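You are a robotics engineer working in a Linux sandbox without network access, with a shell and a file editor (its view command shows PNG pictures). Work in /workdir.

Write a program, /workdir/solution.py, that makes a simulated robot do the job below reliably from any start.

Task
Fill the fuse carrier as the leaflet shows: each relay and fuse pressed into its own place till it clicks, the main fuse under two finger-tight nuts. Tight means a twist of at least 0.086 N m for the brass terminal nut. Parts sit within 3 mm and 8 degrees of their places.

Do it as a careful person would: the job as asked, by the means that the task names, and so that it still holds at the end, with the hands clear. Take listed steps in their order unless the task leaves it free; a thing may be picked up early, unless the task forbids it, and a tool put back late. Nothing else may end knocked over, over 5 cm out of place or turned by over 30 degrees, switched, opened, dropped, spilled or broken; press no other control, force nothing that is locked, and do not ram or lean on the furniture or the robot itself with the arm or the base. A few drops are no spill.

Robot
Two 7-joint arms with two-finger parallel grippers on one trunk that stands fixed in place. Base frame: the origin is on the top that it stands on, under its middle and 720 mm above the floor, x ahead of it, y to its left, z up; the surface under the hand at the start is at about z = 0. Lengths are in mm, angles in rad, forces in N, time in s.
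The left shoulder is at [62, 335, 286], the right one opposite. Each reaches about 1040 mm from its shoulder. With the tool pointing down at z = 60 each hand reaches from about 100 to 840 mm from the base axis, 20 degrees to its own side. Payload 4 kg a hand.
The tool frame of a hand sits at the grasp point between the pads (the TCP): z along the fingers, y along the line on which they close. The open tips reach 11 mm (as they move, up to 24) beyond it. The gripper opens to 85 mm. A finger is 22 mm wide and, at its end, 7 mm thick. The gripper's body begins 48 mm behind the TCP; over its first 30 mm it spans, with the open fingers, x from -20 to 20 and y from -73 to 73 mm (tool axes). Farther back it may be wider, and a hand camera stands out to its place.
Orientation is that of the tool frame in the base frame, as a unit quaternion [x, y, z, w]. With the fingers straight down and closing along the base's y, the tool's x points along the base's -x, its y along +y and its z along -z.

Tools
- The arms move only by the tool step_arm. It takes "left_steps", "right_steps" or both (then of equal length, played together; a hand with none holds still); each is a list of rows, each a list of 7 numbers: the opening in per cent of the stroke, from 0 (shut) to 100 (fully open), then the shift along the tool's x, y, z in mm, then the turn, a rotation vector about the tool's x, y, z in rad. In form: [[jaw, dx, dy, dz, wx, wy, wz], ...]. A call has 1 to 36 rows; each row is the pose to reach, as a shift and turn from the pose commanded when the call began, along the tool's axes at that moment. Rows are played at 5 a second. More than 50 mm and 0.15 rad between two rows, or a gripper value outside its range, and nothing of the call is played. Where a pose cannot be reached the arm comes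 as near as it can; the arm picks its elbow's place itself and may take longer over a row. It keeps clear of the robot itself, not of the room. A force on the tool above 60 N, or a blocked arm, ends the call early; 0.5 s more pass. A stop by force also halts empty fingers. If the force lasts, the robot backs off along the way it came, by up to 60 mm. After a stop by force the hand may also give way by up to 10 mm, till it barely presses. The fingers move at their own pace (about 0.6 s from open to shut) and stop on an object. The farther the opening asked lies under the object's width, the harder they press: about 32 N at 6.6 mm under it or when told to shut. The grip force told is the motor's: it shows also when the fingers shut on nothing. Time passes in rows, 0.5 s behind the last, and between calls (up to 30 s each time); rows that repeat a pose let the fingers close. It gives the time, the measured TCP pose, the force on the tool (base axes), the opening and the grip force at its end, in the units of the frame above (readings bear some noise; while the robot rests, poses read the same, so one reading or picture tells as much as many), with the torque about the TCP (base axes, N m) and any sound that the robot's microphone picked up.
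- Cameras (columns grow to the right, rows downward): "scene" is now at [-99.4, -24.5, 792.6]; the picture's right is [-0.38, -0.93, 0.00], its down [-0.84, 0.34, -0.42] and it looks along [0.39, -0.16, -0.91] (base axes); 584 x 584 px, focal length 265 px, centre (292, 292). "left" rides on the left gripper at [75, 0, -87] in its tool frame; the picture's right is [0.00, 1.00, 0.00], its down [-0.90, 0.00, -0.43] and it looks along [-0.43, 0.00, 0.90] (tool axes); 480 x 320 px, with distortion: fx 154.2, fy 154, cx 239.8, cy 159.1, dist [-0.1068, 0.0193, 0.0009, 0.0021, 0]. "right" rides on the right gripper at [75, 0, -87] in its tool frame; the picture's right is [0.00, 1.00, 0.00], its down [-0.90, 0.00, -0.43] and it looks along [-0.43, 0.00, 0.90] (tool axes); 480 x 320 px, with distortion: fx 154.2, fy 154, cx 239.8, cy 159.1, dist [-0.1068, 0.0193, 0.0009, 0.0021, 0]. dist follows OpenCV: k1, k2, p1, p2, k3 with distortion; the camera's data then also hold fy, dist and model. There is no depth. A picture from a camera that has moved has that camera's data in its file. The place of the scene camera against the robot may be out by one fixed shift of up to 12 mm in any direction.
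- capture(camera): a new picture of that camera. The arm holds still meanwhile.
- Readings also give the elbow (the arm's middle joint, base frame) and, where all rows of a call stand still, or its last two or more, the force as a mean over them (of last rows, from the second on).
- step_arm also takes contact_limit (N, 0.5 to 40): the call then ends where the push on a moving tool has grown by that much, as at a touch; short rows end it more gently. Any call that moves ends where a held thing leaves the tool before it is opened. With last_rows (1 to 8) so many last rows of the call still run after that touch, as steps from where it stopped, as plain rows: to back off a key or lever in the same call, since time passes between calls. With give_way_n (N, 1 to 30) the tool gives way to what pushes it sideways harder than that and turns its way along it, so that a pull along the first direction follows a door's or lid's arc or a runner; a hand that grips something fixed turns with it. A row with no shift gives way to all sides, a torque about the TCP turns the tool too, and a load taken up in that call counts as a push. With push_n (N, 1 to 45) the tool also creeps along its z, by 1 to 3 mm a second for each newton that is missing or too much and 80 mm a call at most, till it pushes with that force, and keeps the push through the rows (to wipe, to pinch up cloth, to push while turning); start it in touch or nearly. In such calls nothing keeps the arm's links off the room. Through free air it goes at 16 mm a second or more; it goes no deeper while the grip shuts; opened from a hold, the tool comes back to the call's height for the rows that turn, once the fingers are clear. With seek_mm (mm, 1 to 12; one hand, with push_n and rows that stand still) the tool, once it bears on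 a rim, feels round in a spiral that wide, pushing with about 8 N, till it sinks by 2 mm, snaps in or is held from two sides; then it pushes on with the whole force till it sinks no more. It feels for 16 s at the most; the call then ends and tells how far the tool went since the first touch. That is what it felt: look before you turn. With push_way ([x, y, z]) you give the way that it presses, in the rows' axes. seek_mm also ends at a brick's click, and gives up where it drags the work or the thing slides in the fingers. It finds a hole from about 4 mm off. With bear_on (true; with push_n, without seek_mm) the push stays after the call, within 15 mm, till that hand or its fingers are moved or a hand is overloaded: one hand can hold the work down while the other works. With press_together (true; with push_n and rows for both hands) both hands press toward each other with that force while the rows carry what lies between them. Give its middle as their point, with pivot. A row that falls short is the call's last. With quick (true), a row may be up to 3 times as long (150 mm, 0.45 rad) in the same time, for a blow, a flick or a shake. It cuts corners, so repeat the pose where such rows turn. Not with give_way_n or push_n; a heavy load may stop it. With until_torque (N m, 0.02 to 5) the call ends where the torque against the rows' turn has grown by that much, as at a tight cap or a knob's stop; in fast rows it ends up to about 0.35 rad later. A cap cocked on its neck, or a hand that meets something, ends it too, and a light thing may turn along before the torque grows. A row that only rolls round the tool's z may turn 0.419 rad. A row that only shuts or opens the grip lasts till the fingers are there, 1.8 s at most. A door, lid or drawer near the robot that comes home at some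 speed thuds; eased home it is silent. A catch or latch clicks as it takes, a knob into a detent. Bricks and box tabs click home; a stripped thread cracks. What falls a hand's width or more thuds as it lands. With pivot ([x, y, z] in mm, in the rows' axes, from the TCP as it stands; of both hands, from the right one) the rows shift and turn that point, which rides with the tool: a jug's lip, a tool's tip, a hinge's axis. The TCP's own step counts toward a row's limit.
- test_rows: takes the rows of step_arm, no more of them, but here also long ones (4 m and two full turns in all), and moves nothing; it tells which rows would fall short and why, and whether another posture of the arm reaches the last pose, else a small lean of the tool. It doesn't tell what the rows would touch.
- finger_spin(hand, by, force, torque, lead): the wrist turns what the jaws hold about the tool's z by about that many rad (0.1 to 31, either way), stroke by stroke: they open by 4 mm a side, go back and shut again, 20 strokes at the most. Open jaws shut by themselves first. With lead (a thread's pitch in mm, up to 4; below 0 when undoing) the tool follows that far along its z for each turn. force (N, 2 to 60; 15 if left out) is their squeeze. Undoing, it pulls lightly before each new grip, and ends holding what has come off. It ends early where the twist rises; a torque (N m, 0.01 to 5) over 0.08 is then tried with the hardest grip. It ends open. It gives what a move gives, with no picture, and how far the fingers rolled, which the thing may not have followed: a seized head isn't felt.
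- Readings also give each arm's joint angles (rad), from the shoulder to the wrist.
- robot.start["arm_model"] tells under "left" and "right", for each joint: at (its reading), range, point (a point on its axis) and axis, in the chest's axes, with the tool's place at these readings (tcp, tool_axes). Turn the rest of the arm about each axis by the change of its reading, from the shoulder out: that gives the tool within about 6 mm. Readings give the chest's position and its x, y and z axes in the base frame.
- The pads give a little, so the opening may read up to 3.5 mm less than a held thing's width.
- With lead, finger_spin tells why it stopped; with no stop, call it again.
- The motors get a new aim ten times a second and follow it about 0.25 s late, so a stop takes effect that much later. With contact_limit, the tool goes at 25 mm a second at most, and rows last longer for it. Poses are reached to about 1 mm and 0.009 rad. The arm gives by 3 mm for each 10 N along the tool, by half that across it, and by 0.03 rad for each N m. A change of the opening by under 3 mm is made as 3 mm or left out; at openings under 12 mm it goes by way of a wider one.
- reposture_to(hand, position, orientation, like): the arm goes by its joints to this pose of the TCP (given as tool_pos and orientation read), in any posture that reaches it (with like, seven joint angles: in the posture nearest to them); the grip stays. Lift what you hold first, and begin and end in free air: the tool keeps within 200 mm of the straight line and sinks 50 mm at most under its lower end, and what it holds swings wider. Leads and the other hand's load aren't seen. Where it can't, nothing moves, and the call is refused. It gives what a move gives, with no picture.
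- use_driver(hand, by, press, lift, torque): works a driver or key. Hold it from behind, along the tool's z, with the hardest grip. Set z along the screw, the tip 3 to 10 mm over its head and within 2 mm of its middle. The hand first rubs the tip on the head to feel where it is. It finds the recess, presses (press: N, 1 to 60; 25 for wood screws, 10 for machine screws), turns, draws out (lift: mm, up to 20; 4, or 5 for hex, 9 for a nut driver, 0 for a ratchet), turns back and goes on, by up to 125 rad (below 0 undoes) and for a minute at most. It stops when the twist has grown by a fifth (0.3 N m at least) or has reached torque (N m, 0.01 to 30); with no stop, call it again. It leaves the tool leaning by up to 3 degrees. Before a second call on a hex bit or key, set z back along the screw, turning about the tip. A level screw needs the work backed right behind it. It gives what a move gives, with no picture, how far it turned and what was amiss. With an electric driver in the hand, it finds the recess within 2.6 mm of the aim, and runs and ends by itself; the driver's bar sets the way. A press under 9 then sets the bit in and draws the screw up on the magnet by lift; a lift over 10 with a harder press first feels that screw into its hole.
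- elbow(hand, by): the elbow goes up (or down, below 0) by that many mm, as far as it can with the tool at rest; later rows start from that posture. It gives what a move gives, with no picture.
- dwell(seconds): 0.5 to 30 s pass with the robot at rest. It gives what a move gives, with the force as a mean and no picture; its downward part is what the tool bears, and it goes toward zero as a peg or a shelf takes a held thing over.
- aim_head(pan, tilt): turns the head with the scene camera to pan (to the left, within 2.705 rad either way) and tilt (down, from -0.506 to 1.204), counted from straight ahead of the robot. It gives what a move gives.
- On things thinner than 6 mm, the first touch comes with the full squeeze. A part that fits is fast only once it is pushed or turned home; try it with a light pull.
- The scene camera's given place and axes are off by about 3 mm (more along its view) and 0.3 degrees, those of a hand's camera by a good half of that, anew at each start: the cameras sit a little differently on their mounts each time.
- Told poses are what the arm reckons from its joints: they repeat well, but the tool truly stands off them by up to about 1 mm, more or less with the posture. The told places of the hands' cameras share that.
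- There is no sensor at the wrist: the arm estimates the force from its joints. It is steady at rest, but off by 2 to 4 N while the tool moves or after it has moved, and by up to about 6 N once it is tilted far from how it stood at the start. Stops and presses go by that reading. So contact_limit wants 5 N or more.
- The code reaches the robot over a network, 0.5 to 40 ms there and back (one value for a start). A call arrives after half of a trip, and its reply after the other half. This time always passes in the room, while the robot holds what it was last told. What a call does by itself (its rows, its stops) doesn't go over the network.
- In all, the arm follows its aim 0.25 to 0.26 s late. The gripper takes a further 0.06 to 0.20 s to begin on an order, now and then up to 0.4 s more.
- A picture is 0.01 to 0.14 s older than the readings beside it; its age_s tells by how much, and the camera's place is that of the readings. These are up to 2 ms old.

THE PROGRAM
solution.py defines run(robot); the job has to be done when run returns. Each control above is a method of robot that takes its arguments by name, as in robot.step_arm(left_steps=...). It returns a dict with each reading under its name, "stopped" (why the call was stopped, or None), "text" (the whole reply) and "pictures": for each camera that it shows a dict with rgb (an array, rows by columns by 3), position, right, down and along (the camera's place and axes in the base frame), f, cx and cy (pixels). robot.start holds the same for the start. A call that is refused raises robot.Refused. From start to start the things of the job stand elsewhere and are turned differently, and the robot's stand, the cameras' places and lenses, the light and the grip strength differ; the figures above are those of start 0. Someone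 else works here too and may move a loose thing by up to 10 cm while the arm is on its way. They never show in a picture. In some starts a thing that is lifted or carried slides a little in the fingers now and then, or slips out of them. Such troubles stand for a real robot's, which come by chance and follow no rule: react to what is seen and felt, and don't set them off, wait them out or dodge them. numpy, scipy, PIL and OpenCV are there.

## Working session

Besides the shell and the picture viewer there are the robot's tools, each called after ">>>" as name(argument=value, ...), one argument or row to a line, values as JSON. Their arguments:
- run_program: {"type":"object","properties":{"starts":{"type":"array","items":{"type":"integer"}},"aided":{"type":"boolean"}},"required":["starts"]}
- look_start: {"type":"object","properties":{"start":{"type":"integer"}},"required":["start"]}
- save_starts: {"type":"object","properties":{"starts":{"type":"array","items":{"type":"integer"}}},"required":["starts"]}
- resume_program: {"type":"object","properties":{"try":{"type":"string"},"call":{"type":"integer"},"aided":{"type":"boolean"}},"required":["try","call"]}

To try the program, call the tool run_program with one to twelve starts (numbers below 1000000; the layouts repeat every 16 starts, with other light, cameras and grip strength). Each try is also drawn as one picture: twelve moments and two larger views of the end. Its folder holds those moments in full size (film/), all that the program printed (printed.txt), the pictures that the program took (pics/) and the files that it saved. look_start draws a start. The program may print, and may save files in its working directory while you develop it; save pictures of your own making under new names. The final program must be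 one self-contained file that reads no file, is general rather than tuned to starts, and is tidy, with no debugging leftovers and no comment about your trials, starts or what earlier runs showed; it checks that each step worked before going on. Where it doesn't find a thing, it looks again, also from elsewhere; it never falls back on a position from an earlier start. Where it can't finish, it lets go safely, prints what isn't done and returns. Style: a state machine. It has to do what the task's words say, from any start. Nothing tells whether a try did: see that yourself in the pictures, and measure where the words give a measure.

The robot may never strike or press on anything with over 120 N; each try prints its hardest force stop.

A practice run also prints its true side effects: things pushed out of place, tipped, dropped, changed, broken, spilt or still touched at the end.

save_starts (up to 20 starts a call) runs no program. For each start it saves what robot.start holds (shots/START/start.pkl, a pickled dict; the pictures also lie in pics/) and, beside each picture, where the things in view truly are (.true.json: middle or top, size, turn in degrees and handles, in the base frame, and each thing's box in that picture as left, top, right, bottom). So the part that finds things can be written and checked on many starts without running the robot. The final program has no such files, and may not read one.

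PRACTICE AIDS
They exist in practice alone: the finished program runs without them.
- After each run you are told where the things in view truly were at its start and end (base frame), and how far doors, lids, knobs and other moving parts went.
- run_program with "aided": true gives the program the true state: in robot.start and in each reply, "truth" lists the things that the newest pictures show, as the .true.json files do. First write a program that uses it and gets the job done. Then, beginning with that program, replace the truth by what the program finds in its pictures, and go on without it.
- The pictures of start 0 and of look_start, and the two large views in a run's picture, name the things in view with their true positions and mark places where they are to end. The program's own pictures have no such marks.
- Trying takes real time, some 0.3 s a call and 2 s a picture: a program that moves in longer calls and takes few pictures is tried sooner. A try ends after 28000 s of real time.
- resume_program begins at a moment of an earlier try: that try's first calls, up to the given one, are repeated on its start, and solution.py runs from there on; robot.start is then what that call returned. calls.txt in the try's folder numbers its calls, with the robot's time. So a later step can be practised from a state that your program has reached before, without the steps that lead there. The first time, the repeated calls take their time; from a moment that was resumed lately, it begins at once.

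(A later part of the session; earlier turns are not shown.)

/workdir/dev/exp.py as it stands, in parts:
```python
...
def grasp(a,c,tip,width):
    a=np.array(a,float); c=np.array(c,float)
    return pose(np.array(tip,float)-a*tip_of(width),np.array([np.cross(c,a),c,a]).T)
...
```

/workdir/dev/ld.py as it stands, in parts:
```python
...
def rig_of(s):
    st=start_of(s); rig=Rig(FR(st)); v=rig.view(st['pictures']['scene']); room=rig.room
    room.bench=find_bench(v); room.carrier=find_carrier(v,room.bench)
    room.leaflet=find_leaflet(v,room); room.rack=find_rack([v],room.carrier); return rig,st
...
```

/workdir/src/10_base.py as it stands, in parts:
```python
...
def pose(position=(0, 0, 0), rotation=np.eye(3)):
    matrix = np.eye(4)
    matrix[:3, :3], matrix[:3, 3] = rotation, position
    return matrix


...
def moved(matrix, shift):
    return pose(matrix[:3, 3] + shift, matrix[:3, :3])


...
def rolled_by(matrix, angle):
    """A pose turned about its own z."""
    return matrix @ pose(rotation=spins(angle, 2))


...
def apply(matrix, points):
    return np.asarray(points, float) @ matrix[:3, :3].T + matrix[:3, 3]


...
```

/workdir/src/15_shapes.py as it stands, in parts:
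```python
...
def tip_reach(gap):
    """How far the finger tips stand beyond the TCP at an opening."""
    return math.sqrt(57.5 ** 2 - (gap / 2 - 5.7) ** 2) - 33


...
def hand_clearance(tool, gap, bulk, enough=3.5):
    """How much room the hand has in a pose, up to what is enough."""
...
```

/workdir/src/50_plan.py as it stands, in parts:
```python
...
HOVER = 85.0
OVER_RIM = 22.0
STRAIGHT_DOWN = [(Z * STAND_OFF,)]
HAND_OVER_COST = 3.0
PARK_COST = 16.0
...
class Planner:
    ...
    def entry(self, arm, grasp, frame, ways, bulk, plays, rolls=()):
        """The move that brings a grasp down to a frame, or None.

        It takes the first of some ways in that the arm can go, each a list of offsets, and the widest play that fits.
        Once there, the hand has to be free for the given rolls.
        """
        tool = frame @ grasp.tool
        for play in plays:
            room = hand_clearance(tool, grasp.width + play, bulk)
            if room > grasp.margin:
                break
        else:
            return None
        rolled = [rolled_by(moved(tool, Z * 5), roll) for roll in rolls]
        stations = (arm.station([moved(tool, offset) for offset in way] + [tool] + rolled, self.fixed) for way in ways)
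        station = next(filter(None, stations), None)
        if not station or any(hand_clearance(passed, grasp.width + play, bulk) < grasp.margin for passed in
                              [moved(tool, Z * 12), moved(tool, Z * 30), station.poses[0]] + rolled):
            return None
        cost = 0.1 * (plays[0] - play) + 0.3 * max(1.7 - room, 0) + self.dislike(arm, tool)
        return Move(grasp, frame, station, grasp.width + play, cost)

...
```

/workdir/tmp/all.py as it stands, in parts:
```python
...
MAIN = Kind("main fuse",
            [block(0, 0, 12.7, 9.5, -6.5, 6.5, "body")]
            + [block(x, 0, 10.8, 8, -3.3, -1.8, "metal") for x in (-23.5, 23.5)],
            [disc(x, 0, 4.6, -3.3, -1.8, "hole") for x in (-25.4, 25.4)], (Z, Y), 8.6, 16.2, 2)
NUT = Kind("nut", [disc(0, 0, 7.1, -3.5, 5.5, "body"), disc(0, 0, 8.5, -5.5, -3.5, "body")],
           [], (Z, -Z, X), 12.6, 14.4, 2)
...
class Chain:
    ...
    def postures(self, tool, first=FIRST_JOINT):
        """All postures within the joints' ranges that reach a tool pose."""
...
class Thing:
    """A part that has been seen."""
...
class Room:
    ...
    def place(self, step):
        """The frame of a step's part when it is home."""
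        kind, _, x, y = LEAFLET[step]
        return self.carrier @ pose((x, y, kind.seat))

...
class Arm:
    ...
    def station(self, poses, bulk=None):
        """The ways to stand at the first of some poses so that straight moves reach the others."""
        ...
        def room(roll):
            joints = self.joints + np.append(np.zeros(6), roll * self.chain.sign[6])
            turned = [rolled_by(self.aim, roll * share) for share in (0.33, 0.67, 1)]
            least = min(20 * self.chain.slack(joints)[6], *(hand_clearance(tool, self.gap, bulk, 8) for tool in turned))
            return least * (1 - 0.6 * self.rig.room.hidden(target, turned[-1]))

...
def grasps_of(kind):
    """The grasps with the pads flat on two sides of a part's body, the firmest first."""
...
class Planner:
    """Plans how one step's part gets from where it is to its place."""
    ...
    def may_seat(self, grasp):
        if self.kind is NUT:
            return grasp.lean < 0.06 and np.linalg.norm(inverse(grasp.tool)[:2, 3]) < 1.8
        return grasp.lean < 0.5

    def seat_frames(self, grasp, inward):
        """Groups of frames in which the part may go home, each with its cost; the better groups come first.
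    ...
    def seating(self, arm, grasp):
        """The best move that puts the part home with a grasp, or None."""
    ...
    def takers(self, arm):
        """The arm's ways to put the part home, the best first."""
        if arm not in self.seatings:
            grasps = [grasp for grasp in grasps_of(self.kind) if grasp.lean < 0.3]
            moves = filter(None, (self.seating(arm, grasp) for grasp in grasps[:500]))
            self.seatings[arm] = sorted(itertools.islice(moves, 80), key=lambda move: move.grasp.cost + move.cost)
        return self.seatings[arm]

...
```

```bash
cd /workdir; cat src/60_job.py; cat dev/fake.py dev/dbg.py dev/many.sh dev/ld.py dev/tr.py
```

```text
# ---------------------------------------------------------------- the job

MOST_TROUBLES = 12          # in one step
MOST_STATES = 130
PRESS_FORCE = 32.0
THREAD_PITCH = 1.25
NUT_TORQUE = 0.16           # N m; tight begins at 0.086
NUT_WIDTH = 14.5


class Job:
    """The state machine. Each state is a method that returns the next state, or None at the end."""

    def __init__(self, robot):
        self.rig = Rig(robot)
        self.room, self.arms = self.rig.room, self.rig.arms
        self.search = self.planner = None
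        self.to_do = list(range(len(LEAFLET)))
        self.step = None
        self.thing = None           # the part that the step works on
        self.grasp = None           # how it is held
        self.move = None            # the planned move that puts it home
        self.meeting = None
        self.seat = self.goal = None    # the part's frame at home and the tool's pose for it, as seen from near
        self.attempt = None         # the arm and the pose that are being tried
        self.troubles = self.states = 0
        self.checks = 0

    def run(self):
        state = self.survey
        while state:
            self.states += 1
            try:
                state = state()
                if self.states > MOST_STATES and state not in (None, self.give_up, self.next_step, self.finish):
                    state = self.give_up
            except Trouble as trouble:
                print(f"{self.title(self.step)}: {trouble}")
                self.troubles += 1
                state = self.recover

    @staticmethod
    def title(step):
        if step is None:
            return "looking round"
        kind, colour, x, y = LEAFLET[step]
        return f"{colour} {kind.name} for ({x:.0f}, {y:.0f})"

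    @property
    def holder(self):
        return next((arm for arm in self.arms if arm.load), None)

    def go(self, move):
        self.attempt = (move.arm, move.tool)
        move.arm.travel(move.station)

    # ------------------------------------------------ getting to know the room

    def survey(self):
        """Finds the bench, the carrier, the leaflet and the rack with the head's camera."""
        room, rig = self.room, self.rig
        if self.troubles:
            rig.call("aim_head", pan=0.35 * (self.troubles % 3 - 1), tilt=1.1)
            for arm in self.arms:
                arm.make_way([block(250, 0, 250, 100 + 40 * self.troubles, 0, 900)], 30)
        view = rig.view((rig.robot.capture(camera="scene") if self.troubles else rig.robot.start)["pictures"]["scene"])
        room.bench = find_bench(view)
        room.carrier = None if room.bench is None else find_carrier(view, room.bench)
        room.leaflet = None if room.carrier is None else find_leaflet(view, room)
        if room.leaflet is None:
            raise Trouble("the carrier and its leaflet don't show")
        room.rack = find_rack([view], room.carrier)
        return self.calibrate

    def calibrate(self):
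        """Each hand looks at the carrier from three sides; that fixes the carrier and the cameras' mounts."""
        room, pictures, fits = self.room, [], []
        for arm in self.arms:
            arm.mount_error = np.eye(4)
            posture, views = overhead_posture(arm, room), []
            for roll in np.array([2.1, 0, -2.1]) * math.copysign(1, arm.joints[6]):
                arm.travel(Station(arm, None, np.append(posture[:6], roll)[None, None], np.zeros(1)))
                arm.move(opening=FULL_GAP, hold=2)
                pictures.append((arm, arm.picture(), dict(self.rig.readings)))
                views.append(self.rig.view(pictures[-1][1]))
            sightings = [openings_in(view, room.carrier, 30) for view in views]
            if sorted(len(points) for points, _ in sightings)[1] < 8:
                raise Trouble(f"the {arm.hand} camera doesn't make out the carrier's sockets")
            carrier, arm.mount_error = fit_carrier(views, sightings, room.carrier, (20, 20, 0.7, 0.002, 0.002, 0.1),
                                                   (2, 2, 2, 0.005, 0.005, 0.005))
            fits.append(carrier)
        carrier = between(*fits, 0.5)
        carrier = pose((*carrier[:2, 3], CARRIER_HEIGHT), turn(Z * turn_of(carrier[:3, :3])[2]))
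        shift = carrier[:3, 3] - room.carrier[:3, 3]
        room.bench, room.carrier, room.leaflet = room.bench + shift[:2], carrier, moved(room.leaflet, shift)
        rack = find_rack([self.rig.view_as_at(*picture) for picture in pictures], carrier)
        room.rack = rack if rack is not None or room.rack is None else moved(room.rack, shift)
        self.search = Search(room)
        for picture in pictures:
            self.search.note(self.rig.view_as_at(*picture))
        return self.next_step

    # ------------------------------------------------ finding and taking up a part

    def next_step(self):
        self.troubles, self.states, self.attempt = 0, 0, None
        if not self.to_do:
            self.step = None
            return self.check_all
        self.step = self.to_do.pop(0)
        self.planner = Planner(self.rig, self.step)
        return self.find

    def find(self):
        """Chooses a loose part of the step's sort, or else looks at one more stretch of the bench."""
        sort = LEAFLET[self.step][:2]
        things = ([thing for thing in self.room.loose if thing.sort == sort]
                  or [thing for thing in self.room.loose if sort in thing.others and not thing.examined])
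        if things:
            self.thing = max(things, key=lambda thing: thing.merit - 0.2 * thing.failures)
            return self.inspect
        station = self.planner.lookout(*self.search.target())
        if station:
            station.arm.travel(station)
            self.search.note(station.arm.look())
        return self.find

    def inspect(self):
        """Looks at the chosen part from close by, from two sides."""
        thing = self.thing
        move = self.planner.pick(thing) if thing.kind is self.planner.kind and not thing.failures else None
        in_sight = move and self.room.hidden(thing.middle, move.station.poses[0]) < 0.3
        station = move.station if in_sight else self.planner.lookout(thing.middle, 185)
        thing.failures += 1
        if not station:
            self.room.loose.remove(thing)
            raise Trouble("no hand gets near enough to look")
        self.attempt = (station.arm, station.poses[-1])
        station.arm.travel(station)
        self.attempt = None
        views = station.arm.look_twice(thing.middle)
        self.thing = examine(views, thing, self.room)
        self.room.loose.remove(thing)
        if self.thing:
            self.thing.examined, self.thing.failures = True, thing.failures - 1
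            self.room.loose.append(self.thing)
        else:
            self.search.miss(thing.middle)
        self.search.note(views[0])
        return self.pick if self.thing in self.room.loose and self.thing.sort == LEAFLET[self.step][:2] else self.find

    def pick(self):
        """Takes the part up from above."""
        thing = self.thing
        move = self.planner.pick(thing)
        thing.failures += 1
        if not move:
            raise Trouble("there is no room to take it")
        arm = move.arm
        self.go(move)
        arm.close_on(move.tool, move.opening, move.grasp)
        self.attempt = None
        self.room.loose.remove(thing)
        self.grasp = move.grasp
        arm.take(thing, thing.frame)
        arm.withdraw()
        return self.carry

    # ------------------------------------------------ bringing it to its place

    def carry(self):
        """Decides whether the hand can put the part home, hands it over, or lays it down to take it anew."""
        arm = self.holder
        grasp = self.grasp = Grasp(inverse(arm.grip), self.grasp.width, rough=self.grasp.rough, margin=0.05)
        self.move = self.planner.seating(arm, grasp)
        if self.move:
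            return self.line_up
        for self.move in itertools.islice(self.planner.take_overs(arm, grasp), 0, 12, 4):
            self.meeting = self.planner.meeting(arm, grasp, self.move)
            if self.meeting:
                return self.hand_over
        return self.park

    def measure_grip(self, views):
        """Brings the held part's place in the fingers up to date; the holder's own view comes first."""
        arm = self.holder
        self.thing.frame = held_frame(views, self.thing, arm.tool)
        arm.take(self.thing, right_way_round(views, self.thing) if len(views) > 1 else self.thing.frame)

    def hand_over(self):
        """The other hand takes the part by its top."""
        giver, (giving, taking), thing = self.holder, self.meeting, self.thing
        taker = giver.other
        giver.travel(giving)
        taker.move(opening=self.move.grasp.width + 14)
        taker.travel(taking, alone=True)
        self.measure_grip([giver.look(), taker.look()])
        held = Grasp(inverse(giver.grip), self.grasp.width, margin=0.05)
        for move in self.planner.take_overs(giver, held):
            distance, angle = apart(thing.frame @ move.grasp.tool, taking.poses[-1])
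            if distance < 20 and angle < 0.4:
                break
        else:
            return self.carry
        taker.close_on(thing.frame @ move.grasp.tool, move.grasp.width + 14, move.grasp)
        taker.retreat, giver.load, self.grasp = [], None, move.grasp
        giver.retreat = [backed(giver.aim, STAND_OFF)]
        giver.move(opening=held.width + 11, hold=2)
        taker.take(thing, thing.frame)
        giver.withdraw()
        self.measure_grip([taker.look(), giver.look()])
        return self.carry

    def park(self):
        """Lays the part on a free spot."""
        move = self.planner.parking(self.holder, self.grasp)
        if not move:
            raise Trouble("there is no spot to lay it down")
        self.lay_down(move)
        return self.inspect

    def lay_down(self, move):
        arm = move.arm
        self.go(move)
        arm.retreat = [arm.aim]
        arm.move(moved(move.tool, -Z), pace=6, contact_limit=6)
        self.thing.failures = 0
        self.room.loose.append(self.thing)
        arm.let_go(move.opening)

    def line_up(self):
        """Over the place, measures the part in the fingers and the carrier, and comes down to just over the rim."""
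        arm, move = self.holder, self.move
        self.go(move)
        arm.move(hold=2)
        view = arm.look()
        self.measure_grip([view])
        view.free &= 1 - view.cover(self.room.fitted_solids() + self.thing.solids(), 1)
        carrier = fit_carrier([view], [openings_in(view, self.room.carrier, 0)], self.room.carrier,
                              (1.2, 1.2, 0.3, 0, 0, 0.006), np.zeros(6))[0]
        shift = (apply(carrier @ inverse(self.room.carrier), move.frame[:3, 3]) - move.frame[:3, 3]) * (1, 1, 0)
        self.seat = moved(move.frame, shift)
        self.goal = self.seat @ inverse(arm.grip)
        distance, angle = apart(self.goal, move.tool)
        if distance > 5 or angle > 0.08 or not self.planner.may_seat(Grasp(inverse(arm.grip), 0)):
            return self.carry
        arm.retreat = [moved(self.goal, Z * OVER_RIM), arm.aim]
        arm.trim(moved(self.goal, Z * (self.thing.kind.entry + 5)))
        return {MAIN: self.lay_on_studs, NUT: self.run_down}.get(self.thing.kind, self.press_home)

    # ------------------------------------------------ fitting it

    def height(self):
        """How far the held part still is over its seat."""
        return self.move.arm.tool[2, 3] - self.goal[2, 3]

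    def lower(self):
        """Goes straight down till the part touches."""
        arm = self.move.arm
        arm.move(moved(arm.aim, -Z * (self.height() + 3)), pace=2, contact_limit=6)

    def press_home(self):
        """Pushes a relay or fuse into its socket till it clicks."""
        arm, clicks = self.move.arm, self.rig.clicks
        self.lower()
        if self.rig.clicks == clicks and self.height() < self.thing.kind.entry - 2.5:
            arm.push(PRESS_FORCE)
        if self.rig.clicks == clicks:
            arm.push(PRESS_FORCE, seek_mm=4)
        if self.rig.clicks == clicks:
            raise Trouble(f"no click, {self.height():.0f} mm over the seat")
        arm.let_go(self.move.opening)
        return self.done

    def lay_on_studs(self):
        """Lowers the main fuse over both studs."""
        self.lower()
        for _ in range(3):
            if self.height() > 2:
                self.move.arm.push(12, seek_mm=4)
                self.lower()
        if self.height() > 2:
            raise Trouble(f"it stays {self.height():.0f} mm over its seat")
        self.move.arm.let_go(self.move.opening)
        return self.done

    def over_stud(self, height):
        """The tool's pose at the start of a stroke, with the finger tips on the stud's axis at a height."""
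        return backed(pose((*self.seat[:2, 3], height), self.goal[:3, :3]), tip_reach(NUT_WIDTH))

    def run_down(self):
        """Sets a nut on its stud and spins it most of the way down."""
        arm = self.move.arm
        self.lower()
        if abs(self.height() - NUT.entry + 1.5) > 4:
            raise Trouble(f"the nut touches {self.height():.0f} mm over its seat")
        arm.load, height = None, apply(arm.tool, Z * tip_reach(NUT_WIDTH))[2]
        while height > self.room.carrier[2, 3] + MAIN.seat + MAIN.high[2] + 2.5:
            arm.stroke(THREAD_PITCH, NUT_TORQUE)
            stopped, height = self.rig.stopped, height - THREAD_PITCH * STROKE / (2 * math.pi)
            arm.reach(self.over_stud(height), opening=NUT_WIDTH + 9)
            if stopped:
                break
        return self.tighten

    def tighten(self):
        """Tightens the nut by the part of it that stands over the main fuse's body, whose height is felt first.

        It counts as tight where the twist rises at once, while a finger is over that body and can't hit its side.
        """
        arm, tight = self.move.arm, False
        if not arm.move(moved(arm.aim, -Z * 12), pace=0.6, contact_limit=5):
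            raise Trouble("the fingers don't feel the main fuse")
        level = apply(arm.tool, Z * tip_reach(NUT_WIDTH))[2]
        for stroke in range(14):
            arm.trim(self.over_stud(level + 0.9))
            tight = arm.stroke(0.02, NUT_TORQUE) < 0.5 and "twist" in (self.rig.stopped or "")
            arm.move(moved(arm.aim, Z * 2), opening=NUT_WIDTH + 9)
            arm.reach(self.over_stud(level + 4.8 if tight else level + 2.5))
            if tight:
                break
        arm.move(opening=0)
        down = 5 < arm.gap < 10
        arm.let_go(NUT_WIDTH + 9)
        if not (tight and down):
            self.search.miss(self.seat[:3, 3])
            raise Trouble("the nut isn't " + ("down" if tight else "tight"))
        return self.done

    def done(self):
        self.room.fitted[self.step] = Thing(*LEAFLET[self.step][:2], self.room.place(self.step))
        return self.next_step

    # ------------------------------------------------ when things go wrong, and the end

    def recover(self):
        """Gets the hands into free air and takes the step up again where it stands."""
        if self.troubles > MOST_TROUBLES + 4:
            return self.report
        if self.attempt:
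            self.planner.shun(*self.attempt)
            self.attempt = None
        for arm in self.arms:
            if arm.load and arm.gap < 5:
                arm.load = None
                self.search.miss(arm.tool[:3, 3])
            arm.withdraw()
        if self.troubles > MOST_TROUBLES:
            return self.give_up
        if self.step is None:
            return self.check_all if self.search else self.survey
        return self.carry if self.holder else self.find

    def give_up(self):
        """Lays down what is held and leaves the step undone."""
        move = self.holder and self.planner.parking(self.holder, self.grasp)
        if move:
            self.lay_down(move)
        return self.finish if self.step is None or self.holder else self.next_step

    def check_all(self):
        return self.finish

    def finish(self):
        """Takes the hands clear of the work."""
        for arm in self.arms:
            arm.make_way(self.room.furniture(), 150)
        return self.report

    def report(self):
        missing = [self.title(step) for step in range(len(LEAFLET)) if step not in self.room.fitted]
        print("Not done: " + "; ".join(missing) if missing else "The carrier is filled.")


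def run(robot):
    Job(robot).run()
# kinematic stand-in for the robot: checks planning and state logic (vision replaced by truth)
exec(open('/workdir/dev/ld.py').read())
import sys,copy
S=int(sys.argv[1]); VERB='-v' in sys.argv; rng=np.random.default_rng(S)
rig0,st0=rig_of(S%16); R0=rig0.room
def all_truth(s):
    out={}
    for cam in ('scene','left','right'):
        for t in truth_of(s,cam): out[(t['name'],tuple(t['centre']))]=t
    return list(out.values())
R0.carrier=pose((*R0.carrier[:2,3],42))
if S>=16:
    c=np.array([rng.uniform(175,285),rng.uniform(-270,135),42]); sh=c-R0.carrier[:3,3]
    R0.carrier=pose(c); R0.leaflet=pose((c[0]+rng.uniform(190,250),c[1]+rng.uniform(-50,250),0)); R0.bench=np.array([[-50,min(c[1]-620,-520)],[c[0]+460,max(c[1]+620,520)]])
R0.rack=moved(R0.carrier,(-18,-273,-24))
TRUE=[]
if S<16:
    for t in all_truth(S):
        k,c=true_kind(t['name'])
        if k: TRUE.append(Thing(k,c,true_frame(t)))
need=[(k,c) for k,c,_,_ in LEAFLET]
for t in TRUE: need.remove(t.sort)
def penetrates(t,others,m):
    pts=np.vstack([s.corners() for s in t.solids()]+[t.middle[None]])
    return Bulk(others).distance(pts).min()<m
for k,c in need:
    while True:
        up=k.rests[0]; f=pose((*(R0.carrier[:2,3]+rng.uniform((-200,-450),(200,450))),-(k.corners@up).min()),turn(Z*rng.uniform(0,7))@turn_onto(up,Z))
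        t=Thing(k,c,f)
        if f[0,3]>85 and np.hypot(*f[:2,3])<640 and not penetrates(t,R0.fixtures(),6) and not penetrates(t,[s for x in TRUE for s in x.solids()],28) and not(apply(inverse(R0.leaflet),f[:3,3])[0]>-25 and abs(apply(inverse(R0.leaflet),f[:3,3])[1])<250): break
    TRUE.append(t)
find_bench=lambda v:R0.bench; find_carrier=lambda v,b:R0.carrier; find_leaflet=lambda v,r:R0.leaflet; find_rack=lambda v,c:R0.rack
openings_in=lambda v,c,r:(np.zeros((20,3)),None); fit_carrier=lambda *a:(R0.carrier,np.eye(4))
Tints=lambda *a:None
def noisy(t,n):
    x=Thing(t.kind,t.colour,twisted(moved(t.frame,rng.normal(0,n,3)*(1,1,0.3)),Z*rng.normal(0,0.04*n)),0.9); x.true=t; return x
def take_stock(view,room):
    for t in TRUE:
        if not getattr(t,'held',None) and not getattr(t,'home',0) and sees_well(view,t.middle) and view.shows(t.middle+Z*3,view.bare|view.wood) and not any(getattr(x,'true',None) is t for x in room.loose):
            x=noisy(t,1.2); x.blur=view.scale(t.middle); room.loose.append(x)
def examine(views,thing,room):
    t=min(TRUE,key=lambda t:np.linalg.norm(t.middle-thing.middle))
    return noisy(t,0.4) if all(v.shows(t.middle) for v in views) else print('HIDDEN',t.name,t.middle,[(v.eye,v.project(t.middle),v.shows(t.middle)) for v in views],[save('hid',grid([v.free*255*np.ones((3,1,1)) for v in views],1).transpose(1,2,0)) for _ in ()])
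def held_frame(views,thing,tool): return moved(thing.true.frame,rng.normal(0,0.4,3))
right_way_round=lambda v,t:t.frame
class Fake:
    class Refused(Exception): pass
    def __init__(s):
        s.start=dict(st0); s.r=dict(st0); s.A={a.hand:a for a in rig0.arms}; s.cmd={h:a.tool for h,a in s.A.items()}; s.t=0; s.warned=set()
        for h,a in s.A.items(): s.setq(h,a.joints)
        s.start=dict(s.r)
    def setq(s,h,q):
        _,_,p,r=s.A[h].chain.forward(q); T=pose(p[0],r[0])
        s.r.update({h+'_joint angles':list(q),h+'_tool_pos':list(p[0]),h+'_orientation':list(Rotation.from_matrix(r[0]).as_quat())}); rig0.readings=s.r
        for t in TRUE:
            if getattr(t,'held',None) and t.held[0][0]==h: t.frame=T@t.held[0][1]
    def audit(s,h,what):
        a=s.A[h]; free=[x for t in TRUE if not getattr(t,'held',None) and np.linalg.norm(t.middle-a.tool[:3,3])>(45 if what!='repo' else 0) for x in t.solids()]
        B=Bulk(R0.bounds()+R0.fixtures()+free); O=Bulk(a.other.solids())
        for tag,v in (('hand-room',hand_clearance(a.tool,a.gap,B)+ (0.0 if what!='repo' else -2)),('hand-other',hand_clearance(a.tool,a.gap,O)),('links',a.clearance(a.joints,Bulk(B.solids+O.solids),LINKS)[0]+3)):
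            if v<=0 and not(JOB.step in (1,2) and what!='repo' and 70<a.tool[2,3]<88 and hand_clearance(moved(a.tool,Z*8),a.gap,B)>0) and (tag,JOB.step,what) not in s.warned: s.warned.add((tag,JOB.step,what)); print('  !! %s %s %s %.1f step %s at'%(h,what,tag,v,JOB.step),a.tool[:3,3])
    def out(s,stopped=None,text=''): s.r.update(stopped=stopped,text=text); return dict(s.r)
    def reposture_to(s,hand,position,orientation,like):
        q0=np.array(s.r[hand+'_joint angles']); n=int(np.abs(q0-like).max()/0.08)+2; s.t+=np.abs(q0-like).max()/0.4+1
        for q in np.linspace(q0,like,n): s.setq(hand,q); s.audit(hand,'repo')
        s.cmd[hand]=s.A[hand].tool; return s.out()
    def goto(s,h,T):
        a=s.A[h]; q=a.joints; Q=a.chain.postures(T,q[0]+np.linspace(-.2,.2,21))
        if len(Q):
            d=np.linalg.norm(Q-q,axis=1)
            if d.min()<0.9: s.setq(h,Q[d.argmin()]); return True
        print('  !! unreachable',h,T[:3,3],JOB.step); return False
    def grip(s,h,gap):
        a=s.A[h]; T=a.tool
        if gap<5 and s.r.get(h+'_stud'): return
        s.r[h+'_stud']=False
        for t in sorted(TRUE,key=lambda t:not getattr(t,'held',None)):
            t.held=getattr(t,'held',[]); mine=[x for x in t.held if x[0]==h]
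            if mine:
                if gap>a.gap:
                    t.held=[(o,inverse(s.A[o].tool)@t.frame) for o,_ in t.held if o!=h]
                    if not t.held:
                        t.home=t.middle[2]>35
                        if not t.home:
                            up=max(np.vstack([np.eye(3),-np.eye(3)]),key=lambda u:t.frame[2,:3]@u); Rr=turn_onto(t.frame[:3,:3]@up,Z)@t.frame[:3,:3]
                            t.frame=pose((*t.middle[:2],-(t.kind.corners@up).min()),Rr)
                    break
                return
            elif gap<5 and np.linalg.norm(t.middle-apply(T,Z*20))<35:
                if getattr(t,'home',0):
                    if t.kind is NUT: gap=8; s.r[h+'_stud']=True; break
                    continue
                sh=np.linspace(0,1,12)[:,None,None,None]; L=apply(inverse(T),np.vstack([(c[:,None]+sh*(c-c[:,None])).reshape(-1,3) for c in [x.corners() for x in t.solids()]]))
                L=L[(np.abs(L[:,0])<11)&(L[:,2]<24)&(np.abs(L[:,1])<a.gap/2+1)]
                if not len(L): continue
                gap=np.ptp(L[:,1])
                g=inverse(T)@t.frame; ax=np.abs(g[1,:3]).argmax()
                if t.kind is not NUT and abs(g[1,ax])>0.97 and abs(gap-(t.kind.high-t.kind.low)[ax])<5: gap=(t.kind.high-t.kind.low)[ax]
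                t.held=t.held+[(h,g)]; break
        s.r[h+'_finger_gap']=gap
    def step_arm(s,left_steps=None,right_steps=None,contact_limit=None,push_n=None,seek_mm=None,push_way=None):
        h='left' if left_steps else 'right'; rows=left_steps or right_steps; assert len(rows)<=36,len(rows); base=s.cmd[h]; s.t+=len(rows)*0.2+0.5
        held=next((t for t in TRUE if getattr(t,'held',None) and t.held[0][0]==h),None)
        if push_n:
            T=moved(base,Z*(42+held.kind.seat-held.middle[2])); s.goto(h,T); s.cmd[h]=T; s.t+=5
            err=apart(held.frame,R0.place(JOB.step))
            if err[0]>3: print('  !! seated off',err)
            return s.out('sank','heard: snap')
        for row in rows:
            T=base@pose(row[1:4],turn(row[4:])); s.grip(h,row[0]*0.85)
            if not s.goto(h,T): break
            s.cmd[h]=T; s.audit(h,'step')
            if contact_limit and held and held.middle[2]<42+held.kind.seat+(1 if held.kind is MAIN else held.kind.entry-1) and held.middle[2]>35 and np.linalg.norm(held.middle[:2]-R0.place(JOB.step)[:2,3])<5: return s.out('touch')
            if contact_limit==5 and T[2,3]<81.5: return s.out('touch')
        return s.out()
    def finger_spin(s,hand,by,lead,torque):
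        s.grip(hand,23); s.t+=6; T0=s.cmd[hand]
        for a in np.linspace(0,by,8): T=rolled_by(moved(T0,-Z*a/6.28*lead),a); s.goto(hand,T); s.cmd[hand]=T; s.audit(hand,'spin')
        for t in TRUE:
            if t.kind is NUT and getattr(t,'home',0): t.frame[2,3]=55
        return s.out('twist' if lead<1 else None,'fingers rolled: %.2f'%(by if lead>1 else 0))
    def capture(s,camera):
        if camera=='scene': return st0
        C=s.A[camera].tool@CAMERA_MOUNT; p=dict(st0['pictures'][camera]); s.t+=2
        p.update(position=C[:3,3],right=C[:3,0],down=C[:3,1],along=C[:3,2]); return {'pictures':{camera:p}}
    def aim_head(s,pan,tilt): return s.out()
F=Fake(); JOB=Job(F); seq=[]; last=[0,time.process_time()]
def wrapstate(n):
    f=getattr(Job,n)
    def g(self):
        if n=='next_step':
            if VERB or any(x in seq for x in('park','recover','give_up')): print(' ',self.step,self.title(self.step),' '.join(seq),'sim %.0f cpu %.1f'%(F.t-last[0],time.process_time()-last[1]))
            seq.clear(); last[:]=F.t,time.process_time()
        else: seq.append(n+('(%s)'%self.holder.hand[0] if n=='carry' else ''))
        return f(self)
    setattr(Job,n,g)
for n in 'survey calibrate next_step find inspect pick carry hand_over park line_up recover give_up finish'.split(): wrapstate(n)
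print('layout',S,R0.carrier[:2,3]); JOB.run(); print('  sim %.0f cpu %.0f'%(F.t,time.process_time()))
src_=open('/workdir/dev/fake.py').read().split("print('layout'")[0]
exec(src_)
tv=Arm.travel; N=[0]
def why(self,a,b,bulk):
    path=joint_path(a,b); balls=self.balls(path)
    room=bulk.distances(balls).reshape(*balls.shape[:2],-1)-BALL_RADII[:,None]
    i,bb,s=np.unravel_index(room.argmin(),room.shape); return 'worst %.0f at %d/%d ball %d solid %d %s own %.0f start %.0f end %.0f'%(room.min(),i,len(path),bb,s,bulk.solids[s].frame[:3,3],self.own_room(balls).min(),room[0].min(),room[-1].min())
def travel(self,station,alone=False):
    try: return tv(self,station,alone)
    except Trouble:
        print('FAIL',self.hand,alone,'joints',self.joints,self.tool[:3,3],'other',self.other.joints,self.other.tool[:3,3],'goal',station.poses[0][:3,3],len(station.costs))
        c=station.costs_from(self.joints); bulk=self.obstacles()
        for r in np.argsort(c)[:1]:
            P=station.postures[r]; print('   ',P[0],'%.1f'%c[r],self.fits_beside(P,Bulk(self.other.solids())),why(self,self.joints,P[0],bulk))
        N[0]+=1
        if N[0]>2: raise SystemExit
        raise
Arm.travel=travel
JOB.run()
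#!/bin/bash
# usage: many.sh script starts...
sc=$1; shift; export OMP_NUM_THREADS=1
printf '%s\n' "$@" | xargs -P2 -I{} sh -c "timeout 500 python3 /workdir/dev/$sc.py {} > /workdir/tmp/f{}.txt 2>&1"
for s in "$@"; do echo "== $s"; grep -v '^layout' /workdir/tmp/f$s.txt | sed -E 's/(find ){3,}/find* /g; s/ (fuse )?for \([^)]*\)//' | cut -c1-200 | uniq | head -${N:-9}; done
import glob,pickle,time,json
def src(*pre): return ''.join(open(f).read() for f in sorted(glob.glob('/workdir/src/*.py')) if not pre or f.split('/')[-1][:2] in pre)
exec(compile(src(),'/workdir/tmp/all.py','exec')); open('/workdir/tmp/all.py','w').write(src())
np.set_printoptions(precision=1,suppress=True,linewidth=190)
def save(n,im): cv2.imwrite('/workdir/tmp/'+n+'.png',np.clip(im,0,255).astype(np.uint8)[:,:,::-1])
def grid(ims,n):
    ims=list(ims)
    while len(ims)%n: ims.append(np.zeros_like(ims[0]))
    return np.vstack([np.hstack(ims[i:i+n]) for i in range(0,len(ims),n)])

exec(open('/workdir/dev/tr.py').read())
def start_of(s): return pickle.load(open(f'/workdir/shots/{s}/start.pkl','rb'))
def truth_of(s,cam): return json.load(open(f'/workdir/shots/{s}/pics/000_{cam}.true.json'))['things']
class FR:
    def __init__(s,st): s.start=st
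def rig_of(s):
    st=start_of(s); rig=Rig(FR(st)); v=rig.view(st['pictures']['scene']); room=rig.room
    room.bench=find_bench(v); room.carrier=find_carrier(v,room.bench)
    room.leaflet=find_leaflet(v,room); room.rack=find_rack([v],room.carrier); return rig,st
def tinted(v,room):
    v.expect(room); g=(greenness(v.rgb)>0.06)&(v.bare>0); v.tints=Tints(v,np.median(v.rgb[g],axis=0)); return v
def outline(im,v,kind,frame,k=1,off=(0,0),col=(255,255,255)):
    for s in kind.solids:
        p=((v.project(apply(frame,s.corners()))+0.5-off)*k-0.5)*4
        cv2.polylines(im,[cv2.convexHull(p.round().astype(np.int32))],True,col,1,cv2.LINE_AA,2)
def crop(v,kind,frame,label='',n=60,k=4,gain=0.7):
    c=v.project(frame[:3,3]).round().astype(int)-n//2
    im=patch(v.rgb,c,np.array((n,n))); im=cv2.resize(255*(im/255)**gain,None,fx=k,fy=k,interpolation=cv2.INTER_CUBIC).clip(0,255).astype(np.uint8)
    outline(im,v,kind,frame,k,c); cv2.putText(im,label,(2,12),0,.42,(255,255,0),1,cv2.LINE_AA); return im
# truth helpers (development only)
def true_things(r):
    t=r.get('truth') if isinstance(r,dict) else None
    if t is None: return []
    return t['things'] if isinstance(t,dict) else t
def true_kind(name):
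    for k,kind in (('main',MAIN),('nut',NUT),('relay',RELAY),('cartridge',CARTRIDGE),('blade',BLADE)):
        if k in name: return kind,{'main':'red','nut':'brass'}.get(k,name.split()[0])
    return None,None
def true_frame(t):
    kind,col=true_kind(t['name']); yaw=t['yaw']; c=t['centre']
    def lie(d,up):
        z=-np.array([np.cos(np.radians(d)),np.sin(np.radians(d)),0])
        if up=='-y': y=-Z; x=np.cross(y,z)
        else: x=Z; y=np.cross(z,x)
        return pose(c,np.array([x,y,z]).T)
    if t['tilt']<45 or kind in(MAIN,NUT): return pose(c,turn(Z*np.radians(yaw+90)))
    if kind is RELAY: return lie(yaw,'-y')
    if kind is BLADE: return lie(yaw+180,'-y')
    return lie(yaw+90,'x')
```

```bash
cd /workdir; cat > dev/t12.py <<'E'
exec(open('/workdir/dev/ld.py').read())
import sys
rig,st=rig_of(int(sys.argv[1])); room=rig.room
room.carrier=pose((*room.carrier[:2,3],42))
room.fitted[0]=Thing(MAIN,'red',room.place(0))
P=Planner(rig,1)
gs=[g for g in grasps_of(NUT) if P.may_seat(g)]
print(len(gs))
for g in gs[:12]:
    tip=apply(g.tool,Z*tip_reach(g.width))
    fr=P.seat_frames(g,np.array([100,100,0.]))[0][0][0]
    T=fr@g.tool
    print('tip',tip,'w',g.width,'y',T[:3,1],[round(float(hand_clearance(T,g.width+p,P.round_place)),1) for p in(9,6,3.5)],[round(float(hand_clearance(rolled_by(moved(T,Z*5),r),g.width+9,P.round_place)),1) for r in np.linspace(0,2.4,7)],[bool(P.seating(a,g)) for a in rig.arms])
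E
python3 dev/t12.py 0
```

```text
12
tip [ 0.  0. -2.] w 17.0 y [1. 0. 0.] [0.0, 0.0, 0.0] [0.9, 0.9, 0.9, 0.9, 3.5, 0.9, 0.9] [False, False]
tip [ 0.  0. -2.] w 17.0 y [1. 0. 0.] [0.0, 0.0, 0.0] [0.9, 0.9, 0.9, 0.9, 3.5, 0.9, 0.9] [False, False]
tip [ 0.  0. -2.] w 17.0 y [1. 0. 0.] [0.0, 0.0, 0.0] [0.9, 0.9, 0.9, 0.9, 3.5, 0.9, 0.9] [False, False]
tip [ 0.  0. -2.] w 17.0 y [ 1. -0.  0.] [0.0, 0.0, 0.0] [0.9, 0.9, 0.9, 0.9, 3.5, 0.9, 0.9] [False, False]
tip [ 0.   0.  -0.5] w 17.0 y [1. 0. 0.] [0.0, 0.0, 0.0] [2.4, 2.4, 2.4, 2.4, 3.5, 2.4, 2.4] [False, False]
tip [ 0.   0.  -0.5] w 17.0 y [1. 0. 0.] [0.0, 0.0, 0.0] [2.4, 2.4, 2.4, 2.4, 3.5, 2.4, 2.4] [False, False]
tip [ 0.   0.  -0.5] w 17.0 y [1. 0. 0.] [0.0, 0.0, 0.0] [2.4, 2.4, 2.4, 2.4, 3.5, 2.4, 2.4] [False, False]
tip [ 0.   0.  -0.5] w 17.0 y [ 1. -0.  0.] [0.0, 0.0, 0.0] [2.4, 2.4, 2.4, 2.4, 3.5, 2.4, 2.4] [False, False]
tip [0.  0.  1.2] w 17.0 y [1. 0. 0.] [0.0, 0.0, 0.0] [3.5, 3.5, 3.5, 3.5, 3.5, 3.5, 3.5] [False, False]
tip [0.  0.  1.2] w 17.0 y [1. 0. 0.] [0.0, 0.0, 0.0] [3.5, 3.5, 3.5, 3.5, 3.5, 3.5, 3.5] [False, False]
tip [0.  0.  1.2] w 17.0 y [1. 0. 0.] [0.0, 0.0, 0.0] [3.5, 3.5, 3.5, 3.5, 3.5, 3.5, 3.5] [False, False]
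tip [0.  0.  1.2] w 17.0 y [ 1. -0.  0.] [0.0, 0.0, 0.0] [3.5, 3.5, 3.5, 3.5, 3.5, 3.5, 3.5] [False, False]
```

```bash
cd /workdir; python3 - <<'E'
import re
p='src/50_plan.py'; s=open(p).read()
s=s.replace('''        It takes the first of some ways in that the arm can go, each a list of offsets, and the widest play that fits.
        Once there, the hand has to be free for the given rolls.
        """
        tool = frame @ grasp.tool
''','''        It takes the first of some ways in that the arm can go, each a list of offsets, and the widest play that fits.
        With rolls, the hand stops short by the length of a nut's thread and has to be free to roll there.
        """
        tool = moved(frame @ grasp.tool, Z * THREAD_LENGTH * bool(len(rolls)))
''')
s=s.replace("rolled = [rolled_by(moved(tool, Z * 5), roll) for roll in rolls]","rolled = [rolled_by(tool, roll) for roll in rolls]")
s=s.replace("OVER_RIM = 22.0\n","OVER_RIM = 22.0\nTHREAD_LENGTH = 8.0\n")
open(p,'w').write(s)
E
N=7 dev/many.sh dbg 1 4 7 0
```

```text
== 1
  !! left repo hand-room -0.1 step 10 at [  24.1 -217.3   97. ]
  12 red blade find inspect pick carry(r) park inspect pick carry(l) hand_over carry(r) line_up sim 108 cpu 6.3
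  13 orange blade find inspect pick carry(r) park inspect pick carry(l) hand_over carry(l) park inspect pick carry(l) hand_over carry(r) line_up sim 143 cpu 9.4
  14 yellow blade find inspect pick carry(l) park inspect pick carry(l) hand_over carry(r) line_up sim 128 cpu 6.0
  16 green blade find* give_up sim 960 cpu 22.0
Not done: green blade
== 4
  8 green cartridge find inspect pick carry(l) park inspect pick carry(r) hand_over carry(l) line_up sim 113 cpu 5.6
  11 yellow blade find inspect pick carry(r) park inspect pick carry(r) hand_over carry(l) line_up sim 103 cpu 8.8
  15 blue blade find inspect pick carry(l) park inspect pick carry(r) hand_over carry(l) line_up sim 122 cpu 4.3
The carrier is filled.
== 7
  1 brass nut find inspect pick carry(r) park inspect pick carry(r) park inspect pick carry(r) park inspect pick carry(l) park inspect pick carry(l) park inspect pick carry(l) park inspect pick carry(
green blade: there is no room to take it
  10 green blade find inspect pick recover find inspect pick carry(r) hand_over carry(l) line_up sim 83 cpu 5.9
  13 orange blade find inspect pick carry(r) hand_over carry(r) park inspect pick carry(r) hand_over carry(r) hand_over carry(l) line_up sim 138 cpu 7.2
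  15 blue blade find inspect pick carry(r) park inspect pick carry(r) hand_over carry(r) park inspect pick carry(r) hand_over carry(l) line_up sim 161 cpu 7.4
green blade: there is no room to take it
  16 green blade find inspect pick recover find inspect pick recover find inspect pick recover find inspect pick recover find inspect pick recover find inspect pick recover find inspect pick recover f
== 0
  11 yellow blade find inspect pick carry(l) park inspect pick carry(r) hand_over carry(l) line_up sim 122 cpu 13.5
HIDDEN red blade fuse [108. -83.   5.] [(array([108.7, -82.8, 212.7]), array([239.6, 196.3]), np.True_), (array([ 128.6, -128.9,  201.6]), array([267.9, 188.2]), np.False_)] []
HIDDEN red blade fuse [108. -83.   5.] [(array([106.5, -84.9, 212.3]), array([239.3, 194. ]), np.True_), (array([ 123.7, -132.1,  201.3]), array([266.3, 186.3]), np.False_)] []
HIDDEN red blade fuse [108. -83.   5.] [(array([108.5, -81.8, 212.1]), array([240.3, 196.6]), np.True_), (array([ 126.4, -128.7,  201.1]), array([268.6, 188.1]), np.False_)] []
HIDDEN red blade fuse [108. -83.   5.] [(array([104.9, -84.9, 211.5]), array([240.1, 193. ]), np.True_), (array([ 122.9, -131.8,  200.4]), array([266.2, 185.1]), np.False_)] []
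HIDDEN red blade fuse [108. -83.   5.] [(array([108.6, -84.2, 212.9]), array([238.8, 195.6]), np.True_), (array([ 128.1, -130.5,  201.8]), array([266.9, 188. ]), np.False_)] []
  12 red blade find inspect find inspect find inspect find inspect find inspect find inspect pick carry(l) park inspect pick carry(r) hand_over carry(l) line_up sim 169 cpu 8.8
```

```bash
cd /workdir; cat > dev/t12.py <<'E'
exec(open('/workdir/dev/ld.py').read())
import sys
for S in range(16):
  rig,st=rig_of(S); room=rig.room
  room.carrier=pose((*room.carrier[:2,3],42))
  room.fitted[0]=Thing(MAIN,'red',room.place(0))
  out=[]
  for step in (0,1,2):
    P=Planner(rig,step)
    out.append([(len(P.takers(a)),round(float(P.takers(a)[0].cost),1) if P.takers(a) else None) for a in rig.arms])
  print(S,room.carrier[:2,3],out)
E
python3 dev/t12.py
```

```text
0 [ 270. -169.] [[(80, 0.7), (80, 1.7)], [(12, 1.4), (12, 22.2)], [(12, 1.4), (12, 2.1)]]
1 [219.  77.] [[(80, 0.2), (80, 0.4)], [(12, 1.0), (12, 1.2)], [(12, 0.9), (12, 1.0)]]
2 [270. -73.] [[(80, 0.3), (80, 1.3)], [(12, 1.0), (12, 2.1)], [(12, 1.0), (12, 1.7)]]
3 [264. 125.] [[(80, 0.3), (80, 0.2)], [(12, 1.0), (12, 1.0)], [(12, 1.0), (12, 0.9)]]
4 [ 276. -259.] [[(80, 4.4), (80, 1.7)], [(12, 8.0), (12, 22.2)], [(12, 17.8), (12, 2.1)]]
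5 [ 276. -256.] [[(80, 4.2), (80, 1.7)], [(12, 7.5), (12, 22.2)], [(12, 14.0), (12, 2.1)]]
6 [261. -72.] [[(80, 0.3), (80, 1.4)], [(12, 1.0), (12, 2.2)], [(12, 1.0), (12, 1.8)]]
7 [ 222. -215.] [[(80, 0.9), (80, 2.4)], [(0, None), (0, None)], [(12, 1.7), (12, 22.4)]]
8 [279.  31.] [[(80, 0.2), (80, 0.4)], [(12, 0.9), (12, 1.3)], [(12, 0.9), (12, 1.0)]]
9 [270. -14.] [[(80, 0.2), (80, 0.9)], [(12, 0.9), (12, 1.7)], [(12, 0.9), (12, 1.3)]]
10 [276. 122.] [[(80, 0.2), (80, 0.2)], [(12, 1.0), (12, 1.0)], [(12, 1.0), (12, 0.9)]]
11 [174. -21.] [[(80, 0.2), (80, 1.6)], [(12, 0.9), (12, 2.4)], [(12, 0.9), (12, 2.0)]]
12 [ 228. -213.] [[(80, 0.9), (80, 2.3)], [(0, None), (0, None)], [(12, 1.7), (12, 22.2)]]
13 [273.  31.] [[(80, 0.2), (80, 0.5)], [(12, 0.9), (12, 1.3)], [(12, 0.9), (12, 1.0)]]
14 [273. -76.] [[(80, 0.3), (80, 1.3)], [(12, 1.0), (12, 2.1)], [(12, 1.0), (12, 1.7)]]
15 [270. -62.] [[(80, 0.2), (80, 1.2)], [(12, 0.9), (12, 2.1)], [(12, 1.0), (12, 1.6)]]
```

```bash
cd /workdir; cat > dev/t12.py <<'E'
exec(open('/workdir/dev/ld.py').read())
import sys
rig,st=rig_of(7); room=rig.room
room.carrier=pose((*room.carrier[:2,3],42))
room.fitted[0]=Thing(MAIN,'red',room.place(0))
P=Planner(rig,1); a=rig.arms[0]
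g=[g for g in grasps_of(NUT) if P.may_seat(g)][0]
inward=(a.chain.shoulder-room.place(1)[:3,3])*(1,1,0)
for grp in P.seat_frames(g,inward)[:3]:
  for fr,c in grp:
    T=moved(fr@g.tool,Z*8); rolled=[rolled_by(T,r) for r in np.linspace(0,2.4,7)[1:]]
    poses=[moved(T,Z*85),moved(T,Z*22),T]+rolled
    print(T[:3,0],[round(float(hand_clearance(p,26,P.round_place)),1) for p in poses],[len(a.station([p],P.fixed).costs) for p in poses],len(a.station(poses,P.fixed).costs))
    if not c: print([np.unique(a.station([p],P.fixed).postures[:,0,6].round(1)) for p in poses[2:]])
E
python3 dev/t12.py
```

```text
[0. 1. 0.] [-11.1, 0.4, 0.4, 1.3, 2.6, 3.5, 3.5, 3.5, 2.0] [20, 18, 18, 21, 21, 21, 21, 21, 21] 15
[array([-2.9, -2.7, -2.6, -2.5, -0.2, -0.1,  0.1,  0.4,  0.6,  2.9,  3. ]), array([-3. , -2.9, -2.7, -2.5, -2.3, -2.2, -2.1,  0.2,  0.3,  0.5,  0.8,  1. ]), array([-2.6, -2.5, -2.3, -2.1, -1.9, -1.8, -1.7,  0.6,  0.7,  0.9,  1.2,  1.4]), array([-2.2, -2.1, -1.9, -1.7, -1.5, -1.4, -1.3,  1. ,  1.1,  1.3,  1.6,  1.8]), array([-1.8, -1.7, -1.5, -1.3, -1.1, -1. , -0.9,  1.4,  1.5,  1.7,  2. ,  2.2]), array([-1.4, -1.3, -1.1, -0.9, -0.7, -0.6, -0.5,  1.8,  1.9,  2.1,  2.4,  2.6]), array([-1. , -0.9, -0.7, -0.5, -0.3, -0.2, -0.1,  2.2,  2.3,  2.5,  2.8,  3. ])]
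[-0. -1.  0.] [-11.1, 0.4, 0.4, 1.3, 2.6, -12.0, -12.0, -9.5, 2.0] [20, 18, 18, 21, 21, 21, 0, 21, 21] 0
[array([-2.7, -2.6, -2.5, -0.2, -0.1,  0.1,  0.3,  0.4,  0.6,  2.9,  3. ]), array([-3. , -2.9, -2.7, -2.3, -2.2, -2.1,  0.2,  0.3,  0.5,  0.7,  0.8,  1. ]), array([-2.6, -2.5, -2.3, -1.9, -1.8, -1.7,  0.6,  0.7,  0.9,  1.1,  1.2,  1.4]), array([-2.2, -2.1, -1.9, -1.5, -1.4, -1.3,  1. ,  1.1,  1.3,  1.5,  1.6,  1.8]), array([], dtype=float64), array([-1.4, -1.3, -1.1, -0.7, -0.6, -0.5,  1.8,  1.9,  2.1,  2.3,  2.4,  2.6]), array([-1. , -0.9, -0.7, -0.3, -0.2, -0.1,  2.2,  2.3,  2.5,  2.7,  2.8,  3. ])]
[ 0.  1. -0.] [-11.1, -0.0, -0.0, 1.5, 2.5, 3.5, 3.5, 3.5, 1.7] [18, 18, 18, 21, 21, 21, 21, 21, 21] 15
[-0. -1.  0.] [-11.1, -0.0, -0.0, 1.5, 2.5, -12.0, -12.0, -8.2, 1.7] [18, 18, 18, 21, 21, 0, 0, 21, 21] 0
[ 0.  1. -0.] [-11.1, -0.4, -0.4, 1.7, 2.5, 3.5, 3.5, 3.5, 1.6] [18, 16, 18, 21, 21, 21, 21, 21, 21] 14
[-0. -1.  0.] [-11.1, -0.4, -0.4, 1.7, 2.5, -12.0, -12.0, -7.1, 1.6] [18, 16, 18, 21, 21, 0, 0, 21, 21] 0
```

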